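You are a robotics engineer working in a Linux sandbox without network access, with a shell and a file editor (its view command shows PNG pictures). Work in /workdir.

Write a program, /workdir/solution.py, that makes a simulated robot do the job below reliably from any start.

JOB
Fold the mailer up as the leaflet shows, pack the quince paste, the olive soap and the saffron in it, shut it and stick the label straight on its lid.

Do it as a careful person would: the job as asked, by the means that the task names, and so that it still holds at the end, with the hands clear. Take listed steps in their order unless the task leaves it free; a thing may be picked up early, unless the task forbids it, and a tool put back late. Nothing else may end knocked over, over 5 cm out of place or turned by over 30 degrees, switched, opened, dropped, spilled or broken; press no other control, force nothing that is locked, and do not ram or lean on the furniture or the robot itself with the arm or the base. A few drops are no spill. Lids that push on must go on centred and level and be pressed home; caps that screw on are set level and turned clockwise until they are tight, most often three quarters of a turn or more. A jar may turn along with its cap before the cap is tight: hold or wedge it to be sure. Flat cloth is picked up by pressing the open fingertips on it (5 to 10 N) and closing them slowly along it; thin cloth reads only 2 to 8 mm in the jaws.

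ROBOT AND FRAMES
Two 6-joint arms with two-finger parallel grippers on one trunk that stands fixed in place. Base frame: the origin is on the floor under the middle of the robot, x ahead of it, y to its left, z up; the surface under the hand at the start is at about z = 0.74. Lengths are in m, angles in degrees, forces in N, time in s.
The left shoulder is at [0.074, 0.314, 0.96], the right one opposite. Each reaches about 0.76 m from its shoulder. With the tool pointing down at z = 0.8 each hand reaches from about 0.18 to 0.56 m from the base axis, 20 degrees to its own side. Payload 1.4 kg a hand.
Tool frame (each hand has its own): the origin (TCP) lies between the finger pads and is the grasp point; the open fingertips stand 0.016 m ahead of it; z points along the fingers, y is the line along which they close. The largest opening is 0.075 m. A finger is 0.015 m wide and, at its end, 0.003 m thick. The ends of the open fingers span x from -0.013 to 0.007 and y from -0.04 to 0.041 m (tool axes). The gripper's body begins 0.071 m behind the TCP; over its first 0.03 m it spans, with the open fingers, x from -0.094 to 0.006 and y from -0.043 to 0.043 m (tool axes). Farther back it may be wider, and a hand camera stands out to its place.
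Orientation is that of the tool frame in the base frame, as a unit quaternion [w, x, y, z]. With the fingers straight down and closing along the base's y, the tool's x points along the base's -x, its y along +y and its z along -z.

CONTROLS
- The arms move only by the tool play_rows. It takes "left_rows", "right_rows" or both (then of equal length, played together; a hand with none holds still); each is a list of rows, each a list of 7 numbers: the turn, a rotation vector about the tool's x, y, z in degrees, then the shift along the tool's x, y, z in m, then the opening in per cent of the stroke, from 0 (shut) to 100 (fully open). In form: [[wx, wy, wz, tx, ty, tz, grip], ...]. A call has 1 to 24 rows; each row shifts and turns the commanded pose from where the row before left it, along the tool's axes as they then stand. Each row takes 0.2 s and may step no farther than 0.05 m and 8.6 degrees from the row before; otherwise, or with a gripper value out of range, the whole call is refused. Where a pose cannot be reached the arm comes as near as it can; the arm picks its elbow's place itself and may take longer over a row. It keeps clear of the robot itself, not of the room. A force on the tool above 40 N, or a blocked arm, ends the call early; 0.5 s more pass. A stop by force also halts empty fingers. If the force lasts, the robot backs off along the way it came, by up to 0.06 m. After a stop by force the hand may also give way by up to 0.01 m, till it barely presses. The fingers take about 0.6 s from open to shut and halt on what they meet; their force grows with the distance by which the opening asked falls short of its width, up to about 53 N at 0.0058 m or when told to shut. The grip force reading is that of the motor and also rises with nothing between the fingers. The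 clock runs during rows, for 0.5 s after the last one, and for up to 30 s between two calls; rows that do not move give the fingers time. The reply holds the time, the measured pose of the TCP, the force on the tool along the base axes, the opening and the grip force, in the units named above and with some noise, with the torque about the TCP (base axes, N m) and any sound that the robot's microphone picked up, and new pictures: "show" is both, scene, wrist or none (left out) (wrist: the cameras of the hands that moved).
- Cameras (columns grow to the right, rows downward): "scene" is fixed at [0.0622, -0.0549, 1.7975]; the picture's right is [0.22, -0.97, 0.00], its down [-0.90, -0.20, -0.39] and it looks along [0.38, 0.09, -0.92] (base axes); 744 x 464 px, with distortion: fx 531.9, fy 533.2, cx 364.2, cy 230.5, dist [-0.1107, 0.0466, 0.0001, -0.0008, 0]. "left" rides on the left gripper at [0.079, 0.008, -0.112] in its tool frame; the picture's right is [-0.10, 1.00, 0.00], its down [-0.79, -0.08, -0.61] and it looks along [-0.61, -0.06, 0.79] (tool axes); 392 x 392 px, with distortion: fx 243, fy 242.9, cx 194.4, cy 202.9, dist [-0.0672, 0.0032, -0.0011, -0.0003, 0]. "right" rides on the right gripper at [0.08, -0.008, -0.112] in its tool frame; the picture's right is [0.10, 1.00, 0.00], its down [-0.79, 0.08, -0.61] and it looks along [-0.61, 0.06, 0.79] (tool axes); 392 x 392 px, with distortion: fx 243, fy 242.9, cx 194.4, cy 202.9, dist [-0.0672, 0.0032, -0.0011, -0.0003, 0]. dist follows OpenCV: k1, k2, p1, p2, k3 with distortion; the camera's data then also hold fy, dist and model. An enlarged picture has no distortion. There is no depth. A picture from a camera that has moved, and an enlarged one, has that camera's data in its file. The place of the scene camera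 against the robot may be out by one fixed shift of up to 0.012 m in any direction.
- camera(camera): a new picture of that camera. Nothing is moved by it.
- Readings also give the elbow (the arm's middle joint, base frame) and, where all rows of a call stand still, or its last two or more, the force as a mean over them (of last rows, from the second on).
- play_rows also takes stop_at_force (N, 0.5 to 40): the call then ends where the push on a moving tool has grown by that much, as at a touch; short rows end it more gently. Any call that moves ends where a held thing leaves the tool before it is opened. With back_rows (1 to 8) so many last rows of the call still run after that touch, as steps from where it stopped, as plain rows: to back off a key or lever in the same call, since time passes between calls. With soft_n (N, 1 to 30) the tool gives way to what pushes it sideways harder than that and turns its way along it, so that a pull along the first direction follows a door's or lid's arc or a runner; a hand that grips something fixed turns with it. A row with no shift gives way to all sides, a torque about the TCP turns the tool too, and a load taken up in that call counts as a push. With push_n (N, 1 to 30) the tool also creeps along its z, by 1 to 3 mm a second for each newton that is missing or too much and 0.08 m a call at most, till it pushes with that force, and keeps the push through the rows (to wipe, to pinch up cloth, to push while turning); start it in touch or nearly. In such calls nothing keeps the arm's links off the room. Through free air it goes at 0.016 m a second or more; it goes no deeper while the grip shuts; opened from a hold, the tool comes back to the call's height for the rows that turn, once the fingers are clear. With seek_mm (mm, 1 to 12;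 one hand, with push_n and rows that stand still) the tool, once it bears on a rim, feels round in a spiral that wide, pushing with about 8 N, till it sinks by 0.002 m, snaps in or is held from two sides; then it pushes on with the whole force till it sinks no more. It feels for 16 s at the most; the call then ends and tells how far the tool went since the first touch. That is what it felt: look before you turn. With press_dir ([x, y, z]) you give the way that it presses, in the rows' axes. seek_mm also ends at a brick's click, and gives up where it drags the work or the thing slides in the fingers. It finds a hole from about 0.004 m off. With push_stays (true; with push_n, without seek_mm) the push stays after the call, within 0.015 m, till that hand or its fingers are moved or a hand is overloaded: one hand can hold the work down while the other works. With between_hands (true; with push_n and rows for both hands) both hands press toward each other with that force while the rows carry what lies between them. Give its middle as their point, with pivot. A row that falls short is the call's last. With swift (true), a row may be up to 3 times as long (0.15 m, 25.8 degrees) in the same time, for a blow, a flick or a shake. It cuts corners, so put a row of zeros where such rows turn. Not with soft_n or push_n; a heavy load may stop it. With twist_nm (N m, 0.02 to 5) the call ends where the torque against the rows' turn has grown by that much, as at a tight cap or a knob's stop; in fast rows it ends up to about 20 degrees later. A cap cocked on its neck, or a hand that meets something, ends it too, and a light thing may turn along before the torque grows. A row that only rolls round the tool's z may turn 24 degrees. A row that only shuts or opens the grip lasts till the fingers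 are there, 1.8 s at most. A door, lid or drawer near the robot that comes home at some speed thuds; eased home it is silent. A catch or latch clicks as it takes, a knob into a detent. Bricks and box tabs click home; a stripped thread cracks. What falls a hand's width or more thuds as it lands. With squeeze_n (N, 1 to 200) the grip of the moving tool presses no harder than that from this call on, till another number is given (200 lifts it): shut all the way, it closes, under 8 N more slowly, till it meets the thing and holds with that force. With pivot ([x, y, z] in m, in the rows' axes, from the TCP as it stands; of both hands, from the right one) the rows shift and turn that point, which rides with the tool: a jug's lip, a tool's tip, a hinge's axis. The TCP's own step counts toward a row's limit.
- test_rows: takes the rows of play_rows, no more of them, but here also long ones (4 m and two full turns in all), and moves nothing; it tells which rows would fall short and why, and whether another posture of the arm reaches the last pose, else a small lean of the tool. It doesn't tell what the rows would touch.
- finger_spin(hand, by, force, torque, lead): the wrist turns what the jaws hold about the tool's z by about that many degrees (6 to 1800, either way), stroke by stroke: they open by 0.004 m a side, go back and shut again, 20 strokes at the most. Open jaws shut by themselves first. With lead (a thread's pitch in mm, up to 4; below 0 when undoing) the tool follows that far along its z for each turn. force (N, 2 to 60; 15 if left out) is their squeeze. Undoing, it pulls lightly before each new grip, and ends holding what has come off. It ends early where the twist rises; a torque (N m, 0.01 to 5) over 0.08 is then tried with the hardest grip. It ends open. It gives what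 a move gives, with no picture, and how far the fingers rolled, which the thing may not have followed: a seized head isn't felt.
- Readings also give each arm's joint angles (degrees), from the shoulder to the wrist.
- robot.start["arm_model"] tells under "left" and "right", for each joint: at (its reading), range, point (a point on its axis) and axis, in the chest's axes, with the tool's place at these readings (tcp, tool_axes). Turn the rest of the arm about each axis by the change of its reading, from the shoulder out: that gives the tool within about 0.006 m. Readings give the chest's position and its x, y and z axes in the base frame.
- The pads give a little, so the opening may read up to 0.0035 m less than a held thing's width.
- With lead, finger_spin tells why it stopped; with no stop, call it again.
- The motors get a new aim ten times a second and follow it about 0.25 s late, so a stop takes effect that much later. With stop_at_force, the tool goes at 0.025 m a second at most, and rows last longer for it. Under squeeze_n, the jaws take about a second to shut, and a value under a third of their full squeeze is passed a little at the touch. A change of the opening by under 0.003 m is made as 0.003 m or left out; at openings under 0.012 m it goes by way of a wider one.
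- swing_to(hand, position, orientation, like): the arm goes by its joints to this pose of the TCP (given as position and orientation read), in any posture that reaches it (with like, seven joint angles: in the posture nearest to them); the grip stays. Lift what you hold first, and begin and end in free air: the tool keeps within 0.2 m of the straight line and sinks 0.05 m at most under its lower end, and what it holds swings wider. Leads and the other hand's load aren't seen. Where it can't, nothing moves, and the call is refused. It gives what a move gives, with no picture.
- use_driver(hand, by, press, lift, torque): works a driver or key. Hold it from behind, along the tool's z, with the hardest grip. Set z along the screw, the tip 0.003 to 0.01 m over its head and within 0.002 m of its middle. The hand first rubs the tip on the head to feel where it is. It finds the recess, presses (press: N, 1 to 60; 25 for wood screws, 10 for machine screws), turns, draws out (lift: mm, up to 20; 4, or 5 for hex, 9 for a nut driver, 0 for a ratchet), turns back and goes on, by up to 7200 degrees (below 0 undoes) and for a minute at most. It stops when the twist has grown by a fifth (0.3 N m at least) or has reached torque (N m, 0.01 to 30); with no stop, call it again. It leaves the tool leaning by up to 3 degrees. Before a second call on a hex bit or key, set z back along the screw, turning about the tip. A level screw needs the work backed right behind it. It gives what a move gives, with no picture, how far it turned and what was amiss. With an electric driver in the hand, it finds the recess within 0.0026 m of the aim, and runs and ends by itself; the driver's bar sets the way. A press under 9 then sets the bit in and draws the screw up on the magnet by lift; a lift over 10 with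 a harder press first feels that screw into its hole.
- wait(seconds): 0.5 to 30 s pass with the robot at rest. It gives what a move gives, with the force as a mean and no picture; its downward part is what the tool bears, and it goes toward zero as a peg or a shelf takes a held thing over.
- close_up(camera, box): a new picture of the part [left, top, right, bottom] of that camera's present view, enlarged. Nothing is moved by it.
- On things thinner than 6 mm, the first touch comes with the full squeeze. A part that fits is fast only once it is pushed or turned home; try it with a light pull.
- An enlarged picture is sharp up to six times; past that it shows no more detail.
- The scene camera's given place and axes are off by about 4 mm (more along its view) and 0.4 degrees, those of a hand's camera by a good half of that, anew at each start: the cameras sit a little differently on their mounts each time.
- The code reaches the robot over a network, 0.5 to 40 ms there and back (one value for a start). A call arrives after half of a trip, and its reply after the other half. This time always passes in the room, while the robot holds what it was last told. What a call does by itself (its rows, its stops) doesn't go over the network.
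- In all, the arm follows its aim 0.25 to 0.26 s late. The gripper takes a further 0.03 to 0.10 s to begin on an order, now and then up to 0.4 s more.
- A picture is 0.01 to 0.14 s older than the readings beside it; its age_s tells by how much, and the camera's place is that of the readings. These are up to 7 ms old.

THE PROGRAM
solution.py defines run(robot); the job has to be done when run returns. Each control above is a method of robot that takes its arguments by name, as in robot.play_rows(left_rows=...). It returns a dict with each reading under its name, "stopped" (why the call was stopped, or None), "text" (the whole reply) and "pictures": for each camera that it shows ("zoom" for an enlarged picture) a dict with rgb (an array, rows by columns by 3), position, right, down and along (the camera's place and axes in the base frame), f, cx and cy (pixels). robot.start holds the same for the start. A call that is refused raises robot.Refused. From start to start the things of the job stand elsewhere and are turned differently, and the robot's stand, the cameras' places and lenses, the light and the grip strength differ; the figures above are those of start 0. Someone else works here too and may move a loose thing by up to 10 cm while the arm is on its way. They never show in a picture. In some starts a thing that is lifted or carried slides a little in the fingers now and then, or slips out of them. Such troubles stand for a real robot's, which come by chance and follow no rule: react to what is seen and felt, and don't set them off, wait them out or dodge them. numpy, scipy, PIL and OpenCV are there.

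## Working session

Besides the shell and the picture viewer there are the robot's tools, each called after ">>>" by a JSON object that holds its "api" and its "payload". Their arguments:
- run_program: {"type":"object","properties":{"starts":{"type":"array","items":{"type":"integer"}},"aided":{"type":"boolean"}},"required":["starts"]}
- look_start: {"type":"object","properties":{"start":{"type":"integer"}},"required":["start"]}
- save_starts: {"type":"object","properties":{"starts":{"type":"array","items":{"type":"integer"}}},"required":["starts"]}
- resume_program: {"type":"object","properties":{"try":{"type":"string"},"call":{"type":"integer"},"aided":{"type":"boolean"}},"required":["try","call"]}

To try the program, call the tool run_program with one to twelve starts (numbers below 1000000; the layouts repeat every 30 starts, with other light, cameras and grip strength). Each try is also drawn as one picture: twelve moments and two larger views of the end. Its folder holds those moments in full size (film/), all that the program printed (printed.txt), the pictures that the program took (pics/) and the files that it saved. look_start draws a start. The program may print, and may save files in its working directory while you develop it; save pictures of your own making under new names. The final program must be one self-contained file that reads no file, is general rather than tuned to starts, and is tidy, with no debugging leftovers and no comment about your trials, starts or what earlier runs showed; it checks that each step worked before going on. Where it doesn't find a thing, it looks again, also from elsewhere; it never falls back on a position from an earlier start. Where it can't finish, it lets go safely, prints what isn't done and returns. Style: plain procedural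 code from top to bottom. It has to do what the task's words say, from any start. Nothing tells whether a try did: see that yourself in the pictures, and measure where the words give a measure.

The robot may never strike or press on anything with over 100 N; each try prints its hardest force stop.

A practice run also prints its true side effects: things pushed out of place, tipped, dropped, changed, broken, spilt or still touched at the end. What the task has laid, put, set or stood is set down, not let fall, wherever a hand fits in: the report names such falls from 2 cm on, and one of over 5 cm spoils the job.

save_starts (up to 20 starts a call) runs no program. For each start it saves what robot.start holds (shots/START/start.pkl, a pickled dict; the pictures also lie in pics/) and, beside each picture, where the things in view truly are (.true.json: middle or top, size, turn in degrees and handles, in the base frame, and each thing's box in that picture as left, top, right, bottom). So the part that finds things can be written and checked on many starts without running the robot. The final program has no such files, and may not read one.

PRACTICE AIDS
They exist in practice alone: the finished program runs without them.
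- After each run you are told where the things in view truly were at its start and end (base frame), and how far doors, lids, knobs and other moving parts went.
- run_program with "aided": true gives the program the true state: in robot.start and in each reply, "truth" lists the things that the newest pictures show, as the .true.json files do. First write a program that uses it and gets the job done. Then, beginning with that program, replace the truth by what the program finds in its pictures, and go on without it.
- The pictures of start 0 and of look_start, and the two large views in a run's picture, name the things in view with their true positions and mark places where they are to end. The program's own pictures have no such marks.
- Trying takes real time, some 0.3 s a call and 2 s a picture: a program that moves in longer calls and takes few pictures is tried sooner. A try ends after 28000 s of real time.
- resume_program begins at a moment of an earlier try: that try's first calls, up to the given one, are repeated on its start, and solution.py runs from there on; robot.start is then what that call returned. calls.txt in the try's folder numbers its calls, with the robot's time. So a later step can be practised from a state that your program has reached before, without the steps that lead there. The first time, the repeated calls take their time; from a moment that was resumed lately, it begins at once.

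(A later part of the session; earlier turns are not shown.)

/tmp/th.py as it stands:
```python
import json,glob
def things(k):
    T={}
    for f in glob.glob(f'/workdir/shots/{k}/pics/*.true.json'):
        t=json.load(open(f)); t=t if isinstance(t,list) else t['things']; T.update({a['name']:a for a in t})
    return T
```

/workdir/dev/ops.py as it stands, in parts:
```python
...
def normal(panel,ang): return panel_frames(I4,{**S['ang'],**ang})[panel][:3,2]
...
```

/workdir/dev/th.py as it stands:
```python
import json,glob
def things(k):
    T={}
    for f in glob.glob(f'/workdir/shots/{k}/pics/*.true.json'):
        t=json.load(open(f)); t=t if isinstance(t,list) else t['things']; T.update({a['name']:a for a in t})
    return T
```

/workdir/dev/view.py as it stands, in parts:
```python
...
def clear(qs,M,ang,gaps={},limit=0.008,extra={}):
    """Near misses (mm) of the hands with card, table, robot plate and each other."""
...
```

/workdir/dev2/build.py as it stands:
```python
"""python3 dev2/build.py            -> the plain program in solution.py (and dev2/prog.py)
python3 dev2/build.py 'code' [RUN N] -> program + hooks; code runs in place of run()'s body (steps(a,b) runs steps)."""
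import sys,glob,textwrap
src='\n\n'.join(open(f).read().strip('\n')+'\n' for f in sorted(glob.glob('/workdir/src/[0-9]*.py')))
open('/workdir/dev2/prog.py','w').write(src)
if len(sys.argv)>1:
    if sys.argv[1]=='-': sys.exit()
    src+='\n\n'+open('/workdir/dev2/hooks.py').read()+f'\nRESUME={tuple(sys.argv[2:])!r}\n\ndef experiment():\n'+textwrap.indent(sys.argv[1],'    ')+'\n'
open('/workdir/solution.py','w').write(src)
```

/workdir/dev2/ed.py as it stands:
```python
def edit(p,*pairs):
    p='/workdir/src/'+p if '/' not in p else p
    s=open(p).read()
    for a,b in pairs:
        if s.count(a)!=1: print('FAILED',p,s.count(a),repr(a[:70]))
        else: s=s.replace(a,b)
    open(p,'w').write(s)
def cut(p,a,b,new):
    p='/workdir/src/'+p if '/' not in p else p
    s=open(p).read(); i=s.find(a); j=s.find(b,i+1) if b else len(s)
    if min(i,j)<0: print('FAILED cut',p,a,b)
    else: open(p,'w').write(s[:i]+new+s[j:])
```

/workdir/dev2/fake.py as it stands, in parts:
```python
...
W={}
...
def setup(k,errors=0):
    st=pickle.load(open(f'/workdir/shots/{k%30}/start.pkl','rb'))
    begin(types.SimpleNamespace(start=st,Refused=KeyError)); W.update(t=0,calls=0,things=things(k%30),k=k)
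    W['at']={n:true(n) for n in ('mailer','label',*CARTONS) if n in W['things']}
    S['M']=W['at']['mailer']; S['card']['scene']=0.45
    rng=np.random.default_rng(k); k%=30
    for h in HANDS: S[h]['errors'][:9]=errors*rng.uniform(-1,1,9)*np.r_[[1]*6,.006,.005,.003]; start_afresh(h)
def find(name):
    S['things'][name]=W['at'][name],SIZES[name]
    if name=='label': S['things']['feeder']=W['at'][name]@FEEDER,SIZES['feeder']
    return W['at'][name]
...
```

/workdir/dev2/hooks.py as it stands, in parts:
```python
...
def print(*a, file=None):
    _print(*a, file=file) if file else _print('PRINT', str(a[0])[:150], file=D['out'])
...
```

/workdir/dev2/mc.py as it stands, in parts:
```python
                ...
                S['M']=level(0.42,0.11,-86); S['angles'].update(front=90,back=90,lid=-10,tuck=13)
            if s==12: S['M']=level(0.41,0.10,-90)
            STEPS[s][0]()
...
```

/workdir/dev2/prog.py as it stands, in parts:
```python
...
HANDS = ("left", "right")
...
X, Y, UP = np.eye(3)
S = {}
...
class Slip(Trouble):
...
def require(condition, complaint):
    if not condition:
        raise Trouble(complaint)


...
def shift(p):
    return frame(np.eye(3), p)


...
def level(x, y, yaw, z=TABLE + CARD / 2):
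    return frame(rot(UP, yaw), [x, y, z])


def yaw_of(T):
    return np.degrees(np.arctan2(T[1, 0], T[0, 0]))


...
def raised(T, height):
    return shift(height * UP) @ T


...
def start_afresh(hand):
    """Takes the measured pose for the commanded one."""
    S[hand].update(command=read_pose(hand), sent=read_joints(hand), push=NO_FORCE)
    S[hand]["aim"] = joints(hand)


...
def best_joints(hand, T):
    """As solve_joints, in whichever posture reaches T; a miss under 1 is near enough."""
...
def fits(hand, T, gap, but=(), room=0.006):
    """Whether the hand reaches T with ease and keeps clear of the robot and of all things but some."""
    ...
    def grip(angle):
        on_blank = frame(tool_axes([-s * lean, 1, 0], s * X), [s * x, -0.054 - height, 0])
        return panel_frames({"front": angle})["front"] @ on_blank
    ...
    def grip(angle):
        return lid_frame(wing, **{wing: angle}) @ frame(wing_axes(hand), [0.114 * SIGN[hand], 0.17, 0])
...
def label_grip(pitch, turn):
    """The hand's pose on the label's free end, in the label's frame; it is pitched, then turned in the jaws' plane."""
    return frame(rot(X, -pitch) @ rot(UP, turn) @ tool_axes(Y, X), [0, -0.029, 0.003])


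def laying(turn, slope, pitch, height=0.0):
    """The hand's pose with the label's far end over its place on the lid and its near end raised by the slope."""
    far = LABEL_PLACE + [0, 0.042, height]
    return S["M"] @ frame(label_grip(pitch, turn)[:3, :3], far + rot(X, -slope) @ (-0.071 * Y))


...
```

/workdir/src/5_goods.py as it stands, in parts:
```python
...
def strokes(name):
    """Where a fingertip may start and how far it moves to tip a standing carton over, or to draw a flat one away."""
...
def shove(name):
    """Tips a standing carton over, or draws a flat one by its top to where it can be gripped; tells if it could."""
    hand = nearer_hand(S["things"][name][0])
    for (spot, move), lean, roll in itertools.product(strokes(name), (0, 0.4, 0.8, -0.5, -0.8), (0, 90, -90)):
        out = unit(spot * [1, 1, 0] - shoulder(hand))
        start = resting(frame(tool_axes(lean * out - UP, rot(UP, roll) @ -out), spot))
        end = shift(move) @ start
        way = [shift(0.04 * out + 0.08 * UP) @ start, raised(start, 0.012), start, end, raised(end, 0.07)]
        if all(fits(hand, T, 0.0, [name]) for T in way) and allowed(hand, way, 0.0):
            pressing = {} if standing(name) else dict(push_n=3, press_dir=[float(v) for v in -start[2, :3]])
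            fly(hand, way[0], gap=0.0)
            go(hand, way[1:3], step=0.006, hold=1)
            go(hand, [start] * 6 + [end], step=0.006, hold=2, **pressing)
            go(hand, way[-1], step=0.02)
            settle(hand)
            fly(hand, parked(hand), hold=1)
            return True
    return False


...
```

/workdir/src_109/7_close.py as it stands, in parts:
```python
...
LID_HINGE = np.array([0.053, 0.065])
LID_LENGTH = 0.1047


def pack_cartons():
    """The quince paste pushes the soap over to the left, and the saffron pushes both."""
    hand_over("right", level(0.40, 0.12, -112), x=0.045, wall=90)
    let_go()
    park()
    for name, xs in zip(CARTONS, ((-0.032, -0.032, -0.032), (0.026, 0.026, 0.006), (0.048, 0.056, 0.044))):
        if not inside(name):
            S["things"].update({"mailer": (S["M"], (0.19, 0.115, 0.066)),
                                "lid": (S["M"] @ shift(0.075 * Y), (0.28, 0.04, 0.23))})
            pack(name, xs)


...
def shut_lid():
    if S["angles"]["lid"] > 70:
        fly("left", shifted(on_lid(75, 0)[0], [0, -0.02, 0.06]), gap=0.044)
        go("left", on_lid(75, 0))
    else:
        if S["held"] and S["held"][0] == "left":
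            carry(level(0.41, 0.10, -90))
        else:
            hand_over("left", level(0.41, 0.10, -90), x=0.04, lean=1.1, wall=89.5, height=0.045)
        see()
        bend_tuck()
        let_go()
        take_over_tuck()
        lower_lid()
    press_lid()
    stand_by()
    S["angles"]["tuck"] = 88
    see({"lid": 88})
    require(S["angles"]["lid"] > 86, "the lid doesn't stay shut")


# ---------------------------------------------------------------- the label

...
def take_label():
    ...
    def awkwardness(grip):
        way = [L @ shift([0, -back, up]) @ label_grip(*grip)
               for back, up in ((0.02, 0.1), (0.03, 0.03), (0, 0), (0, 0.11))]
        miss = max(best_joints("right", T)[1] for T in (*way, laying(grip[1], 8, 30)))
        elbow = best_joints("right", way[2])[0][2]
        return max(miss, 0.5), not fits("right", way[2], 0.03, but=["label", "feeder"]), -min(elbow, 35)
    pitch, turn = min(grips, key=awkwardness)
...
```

```bash
cd /workdir; cat > /tmp/l23.py <<'EOF'
import sys; sys.path[:0]=['/workdir/dev2']
from fake import *
from collections import Counter
for lay in range(30):
  out=[]
  for k in (lay,lay+30,lay+60,lay+90):
    W.clear(); setup(k,3.5); rng=np.random.default_rng(k+7)
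    g=level(*rng.uniform(-.012,.012,2),rng.uniform(-1,1),0)
    for h in HANDS: S[h]['errors'][:9]=np.r_[rng.normal(0,1,6)*[.5,.3,.7,2.8,1.3,1.9]+[0,-1.3,1.1,0,0,0],g[:3,3]+rng.normal(0,1,3)*[.013,.007,.0037]]; start_afresh(h)
    for n in W['at']: W['at'][n]=g@W['at'][n]
    S['M']=level(0.41,0.10,-90)
    L=find('label'); S['things']['mailer']=level(.4,.12,-112),(0.19, 0.115, 0.066)
    grips = [(pitch, turn) for pitch in (30, 40, 50) for turn in (-15, 0, -25, 15)]
    def awk(grip):
        way = [L @ shift([0, -back, up]) @ label_grip(*grip) for back, up in ((0.02, 0.1), (0.03, 0.03), (0, 0), (0, 0.11))]
        miss = max(best_joints("right", T)[1] for T in (*way, laying(grip[1], 8, 30), laying(grip[1],30,30,0.05)))
        elbow = best_joints("right", way[2])[0][2]
        return max(miss, 0.2), not fits("right", way[2], 0.03, but=["label", "feeder"]), -min(elbow, 35)
    b=min(grips,key=awk); a=awk(b); out.append((b,)+(() if a==(0.2,False,-35) else (round(float(a[0]),1),a[1],round(a[2]))))
  print(lay,L[:2,3].round(2),round(yaw_of(L)),out,flush=True)
EOF
python3 /tmp/l23.py
```

```text
0 [ 0.54 -0.25] -104 [((30, -15),), ((30, -15),), ((30, -15),), ((30, -15),)]
1 [ 0.53 -0.19] -92 [((30, -15),), ((30, -15),), ((30, -15),), ((30, -15),)]
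2 [ 0.57 -0.28] -63 [((30, -15),), ((30, -15),), ((30, -15),), ((30, -15),)]
3 [ 0.54 -0.23] -91 [((30, -15),), ((30, -15),), ((30, -15),), ((30, -15),)]
4 [ 0.52 -0.23] -83 [((30, -15),), ((30, -15),), ((30, -15),), ((30, -15),)]
5 [ 0.62 -0.19] -124 [((30, -15),), ((30, -15),), ((30, -15),), ((30, -15),)]
6 [ 0.56 -0.26] -51 [((30, -15),), ((30, -15),), ((30, -15),), ((30, -15),)]
7 [ 0.5  -0.23] -96 [((30, -15),), ((30, -15),), ((30, -15),), ((30, -15),)]
8 [ 0.53 -0.35] -88 [((30, -15),), ((30, -15),), ((30, -15),), ((30, -15),)]
9 [ 0.5  -0.22] -110 [((30, -15),), ((30, -15),), ((30, -15),), ((30, -15),)]
10 [ 0.51 -0.18] -90 [((30, -15),), ((30, -15),), ((30, -15),), ((30, -15),)]
11 [ 0.6  -0.23] -113 [((30, -15),), ((30, -15),), ((30, -15),), ((30, -15),)]
12 [ 0.63 -0.2 ] -102 [((30, -15),), ((30, -15),), ((30, -15),), ((30, -15),)]
13 [ 0.58 -0.29] -78 [((30, -15),), ((30, -15),), ((30, -15),), ((30, -15),)]
14 [ 0.41 -0.35] -72 [((40, -15),), ((40, -15),), ((30, 0),), ((30, 0),)]
15 [ 0.39 -0.22] -118 [((30, -15),), ((30, -15),), ((30, -15),), ((30, -15),)]
16 [ 0.4  -0.25] -75 [((40, -15),), ((40, -15),), ((40, -15),), ((40, -15),)]
17 [ 0.54 -0.31] -65 [((30, -15),), ((30, -15),), ((30, -15),), ((30, -15),)]
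18 [ 0.49 -0.3 ] -61 [((30, -15),), ((30, -15),), ((30, -15),), ((30, -15),)]
19 [ 0.51 -0.28] -73 [((30, -15),), ((30, -15),), ((30, -15),), ((30, -15),)]
20 [ 0.56 -0.17] -125 [((30, -15),), ((30, -15),), ((30, -15),), ((30, -15),)]
21 [ 0.61 -0.19] -57 [((30, -15),), ((30, -15),), ((30, -15),), ((30, -15),)]
22 [ 0.63 -0.17] -105 [((30, -15),), ((30, -15),), ((30, -15),), ((30, -15),)]
23 [ 0.51 -0.24] -81 [((30, -15),), ((30, -15),), ((30, -15),), ((30, -15),)]
24 [ 0.51 -0.25] -109 [((30, -15),), ((30, -15),), ((30, -15),), ((30, -15),)]
25 [ 0.54 -0.24] -73 [((30, -15),), ((30, -15),), ((30, -15),), ((30, -15),)]
26 [ 0.57 -0.34] -116 [((30, -15),), ((30, -15),), ((30, -15),), ((30, -15),)]
27 [ 0.49 -0.16] -110 [((30, -15),), ((30, -15),), ((30, -15),), ((30, -15),)]
28 [ 0.53 -0.25] -105 [((30, -15),), ((30, -15),), ((30, -15),), ((30, -15),)]
29 [ 0.55 -0.16] -92 [((30, -15),), ((30, -15),), ((30, -15),), ((30, -15),)]
```

```bash
cd /workdir; cat > /tmp/e.py <<'EOF'
import sys; sys.path.insert(0,'/workdir/dev2')
from ed import *
edit('7_close.py',
 ('LID_LENGTH = 0.1047\n','LID_LENGTH = 0.1047\nBOX = (0.19, 0.115, 0.066)\n'),
 ('''            S["things"].update({"mailer": (S["M"], (0.19, 0.115, 0.066)),
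                                "lid": (S["M"] @ shift(0.075 * Y), (0.28, 0.04, 0.23))})
''','''            S["things"].update(mailer=(S["M"], BOX), lid=(S["M"] @ shift(0.075 * Y), (0.28, 0.04, 0.23)))
'''),
 ('''    require(S["angles"]["lid"] > 86, "the lid doesn't stay shut")
''','''    require(S["angles"]["lid"] > 86, "the lid doesn't stay shut")
    S["things"]["mailer"] = S["M"], BOX
    S["things"].pop("lid", None)
'''),
 ('''        miss = max(best_joints("right", T)[1] for T in (*way, laying(grip[1], 8, 30)))
''','''        miss = max(best_joints("right", T)[1] for T in (*way, laying(grip[1], 30, 30, 0.05), laying(grip[1], 8, 26)))
'''),
 ('return max(miss, 0.5), not fits','return max(miss, 0.2), not fits'))
edit('5_goods.py',
 ('''    for (spot, move), lean, roll in itertools.product(strokes(name), (0, 0.4, 0.8, -0.5, -0.8), (0, 90, -90)):
''','''    leans = (0, 0.4, 0.8, -0.5, -0.8, 1.1, 1.4)
    for (spot, move), lean, roll in itertools.product(strokes(name), leans, (0, 90, -90)):
'''),
 ('''        way = [shift(0.04 * out + 0.08 * UP) @ start, raised(start, 0.012), start, end, raised(end, 0.07)]
''','''        above = shift(np.clip(0.5 - spot[0], -0.02, 0.04) * out + 0.08 * UP) @ start
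        way = [above, raised(start, 0.012), start, end, raised(end, 0.07)]
'''))
edit('/workdir/dev2/mc.py',("if s==12: S['M']=level(0.41,0.10,-90)","if s==12: S['M']=level(0.41,0.10,-90); S['things']['mailer']=S['M'],BOX; S['things'].pop('lid',None)"))
EOF
python3 /tmp/e.py; python3 dev2/build.py -; cat > /tmp/mcl.sh <<'EOF'
# /tmp/mcl.sh layout n move steps
for i in $(seq 0 $(($2-1))); do k=$(($1+30*i)); python3 dev2/mc.py $k $((k+1)) $3 "$4" | grep -v ^done; done
EOF
(bash /tmp/mcl.sh 19 12 0 "[1,9,12]" > /tmp/a.txt & bash /tmp/mcl.sh 22 12 0 "[1,9,12]" > /tmp/b.txt; wait); cat /tmp/a.txt /tmp/b.txt | cut -c1-330
```

```text
19 19 ok {'olive soap': [0.69, 0.19, -27], 'quince paste': [0.46, 0.39, -131], 'saffron': [0.7, -0.14, 50]} [('olive soap', ('left', 0, 45)), ('quince paste', ('left', 180, 20)), ('shove', 'saffron'), ('saffron', ('right', 270, 55))]
49 19 ok {'olive soap': [0.69, 0.2, -25], 'quince paste': [0.45, 0.4, -129], 'saffron': [0.71, -0.12, 52]} [('olive soap', ('left', 0, 45)), ('quince paste', ('left', 180, 20)), ('shove', 'saffron'), ('saffron', ('right', 0, 55))]
229 19 ok {'olive soap': [0.69, 0.21, -25], 'quince paste': [0.46, 0.41, -129], 'saffron': [0.71, -0.12, 52]} [('olive soap', ('left', 0, 45)), ('quince paste', ('left', 180, 20)), ('shove', 'saffron'), ('saffron', ('right', 270, 55))]
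319 19 ok {'olive soap': [0.68, 0.21, -25], 'quince paste': [0.44, 0.41, -129], 'saffron': [0.7, -0.11, 52]} [('olive soap', ('left', 0, 45)), ('quince paste', ('left', 180, 20)), ('shove', 'saffron'), ('saffron', ('right', 270, 55))]
```

```bash
cd /workdir; (python3 dev2/mc.py 300 390 0.1 "[1,9,12]" > /tmp/a.txt & python3 dev2/mc.py 390 480 0.1 "[1,9,12]" > /tmp/b.txt; wait); cat /tmp/a.txt /tmp/b.txt | cut -c1-360
```

```text
319 19 ok {'olive soap': [0.68, 0.21, -25], 'quince paste': [0.4, 0.37, -154], 'saffron': [0.7, -0.11, 52]} [('olive soap', ('left', 0, 45)), ('quince paste', ('left', 180, 20)), ('shove', 'saffron'), ('saffron', ('right', 270, 55))]
347 17 ok {'olive soap': [0.57, 0.31, -6], 'quince paste': [0.48, 0.45, 79], 'saffron': [0.68, -0.21, -7]} [('olive soap', ('left', 0, 20)), ('quince paste', ('left', 0, 20)), ('shove', 'saffron'), ('saffron', ('right', 0, 55))]
379 19 ok {'olive soap': [0.62, 0.19, 2], 'quince paste': [0.44, 0.41, -129], 'saffron': [0.7, -0.12, 52]} [('olive soap', ('left', 0, 35)), ('quince paste', ('left', 180, 20)), ('shove', 'saffron'), ('saffron', ('right', 0, 55))]
done 300 390
439 19 ok {'olive soap': [0.7, 0.21, -26], 'quince paste': [0.46, 0.41, -130], 'saffron': [0.69, -0.2, 48]} [('olive soap', ('left', 0, 45)), ('quince paste', ('left', 180, 20)), ('shove', 'saffron'), ('saffron', ('right', 270, 55))]
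done 390 480
```

```bash
cd /workdir; python3 dev2/build.py 'steps(0,1,cheat=False)
for n in ("label",*CARTONS): find(n)
if S["things"]["saffron"][0][0,3]>0.68: shove("saffron")
steps(1,13)'; tail -22 solution.py; python3 -c "import ast;ast.parse(open('/workdir/solution.py').read())"
```

```text
    def ok(q):
        qs = [*np.linspace(read_joints(hand), q0, 8)[1:], *np.linspace(q0, q, 17)[1:]]
        poses = [S[hand]["command"], *(chain(hand, q)[0] for q in qs)]
        moves = [np.linalg.inv(a) @ b for a, b in zip(poses, poses[1:])]
        t = call("test_rows", **{hand + "_rows": [[float(v) for v in (*rotvec(m[:3, :3]), *m[:3, 3], 100)] for m in moves]})["text"]
        return "fall short" not in t
    o = D['out']; D['out'] = open('/dev/null', 'w')
    for j, lim in ((3, 88), (5, 118), (5, -118), (4, 2), (2, 2)):
        a, b = q0[j], lim + 8 * np.sign(lim - q0[j])
        for _ in range(7):
            q = q0.copy(); q[j] = (a + b) / 2
            a, b = (q[j], b) if ok(q) else (a, q[j])
        out.append((j, round(a, 1)))
    D['out'] = o; say('limits', hand, out, S[hand]["errors"][:6])

RESUME=()

def experiment():
    steps(0,1,cheat=False)
    for n in ("label",*CARTONS): find(n)
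    if S["things"]["saffron"][0][0,3]>0.68: shove("saffron")
    steps(1,13)
```

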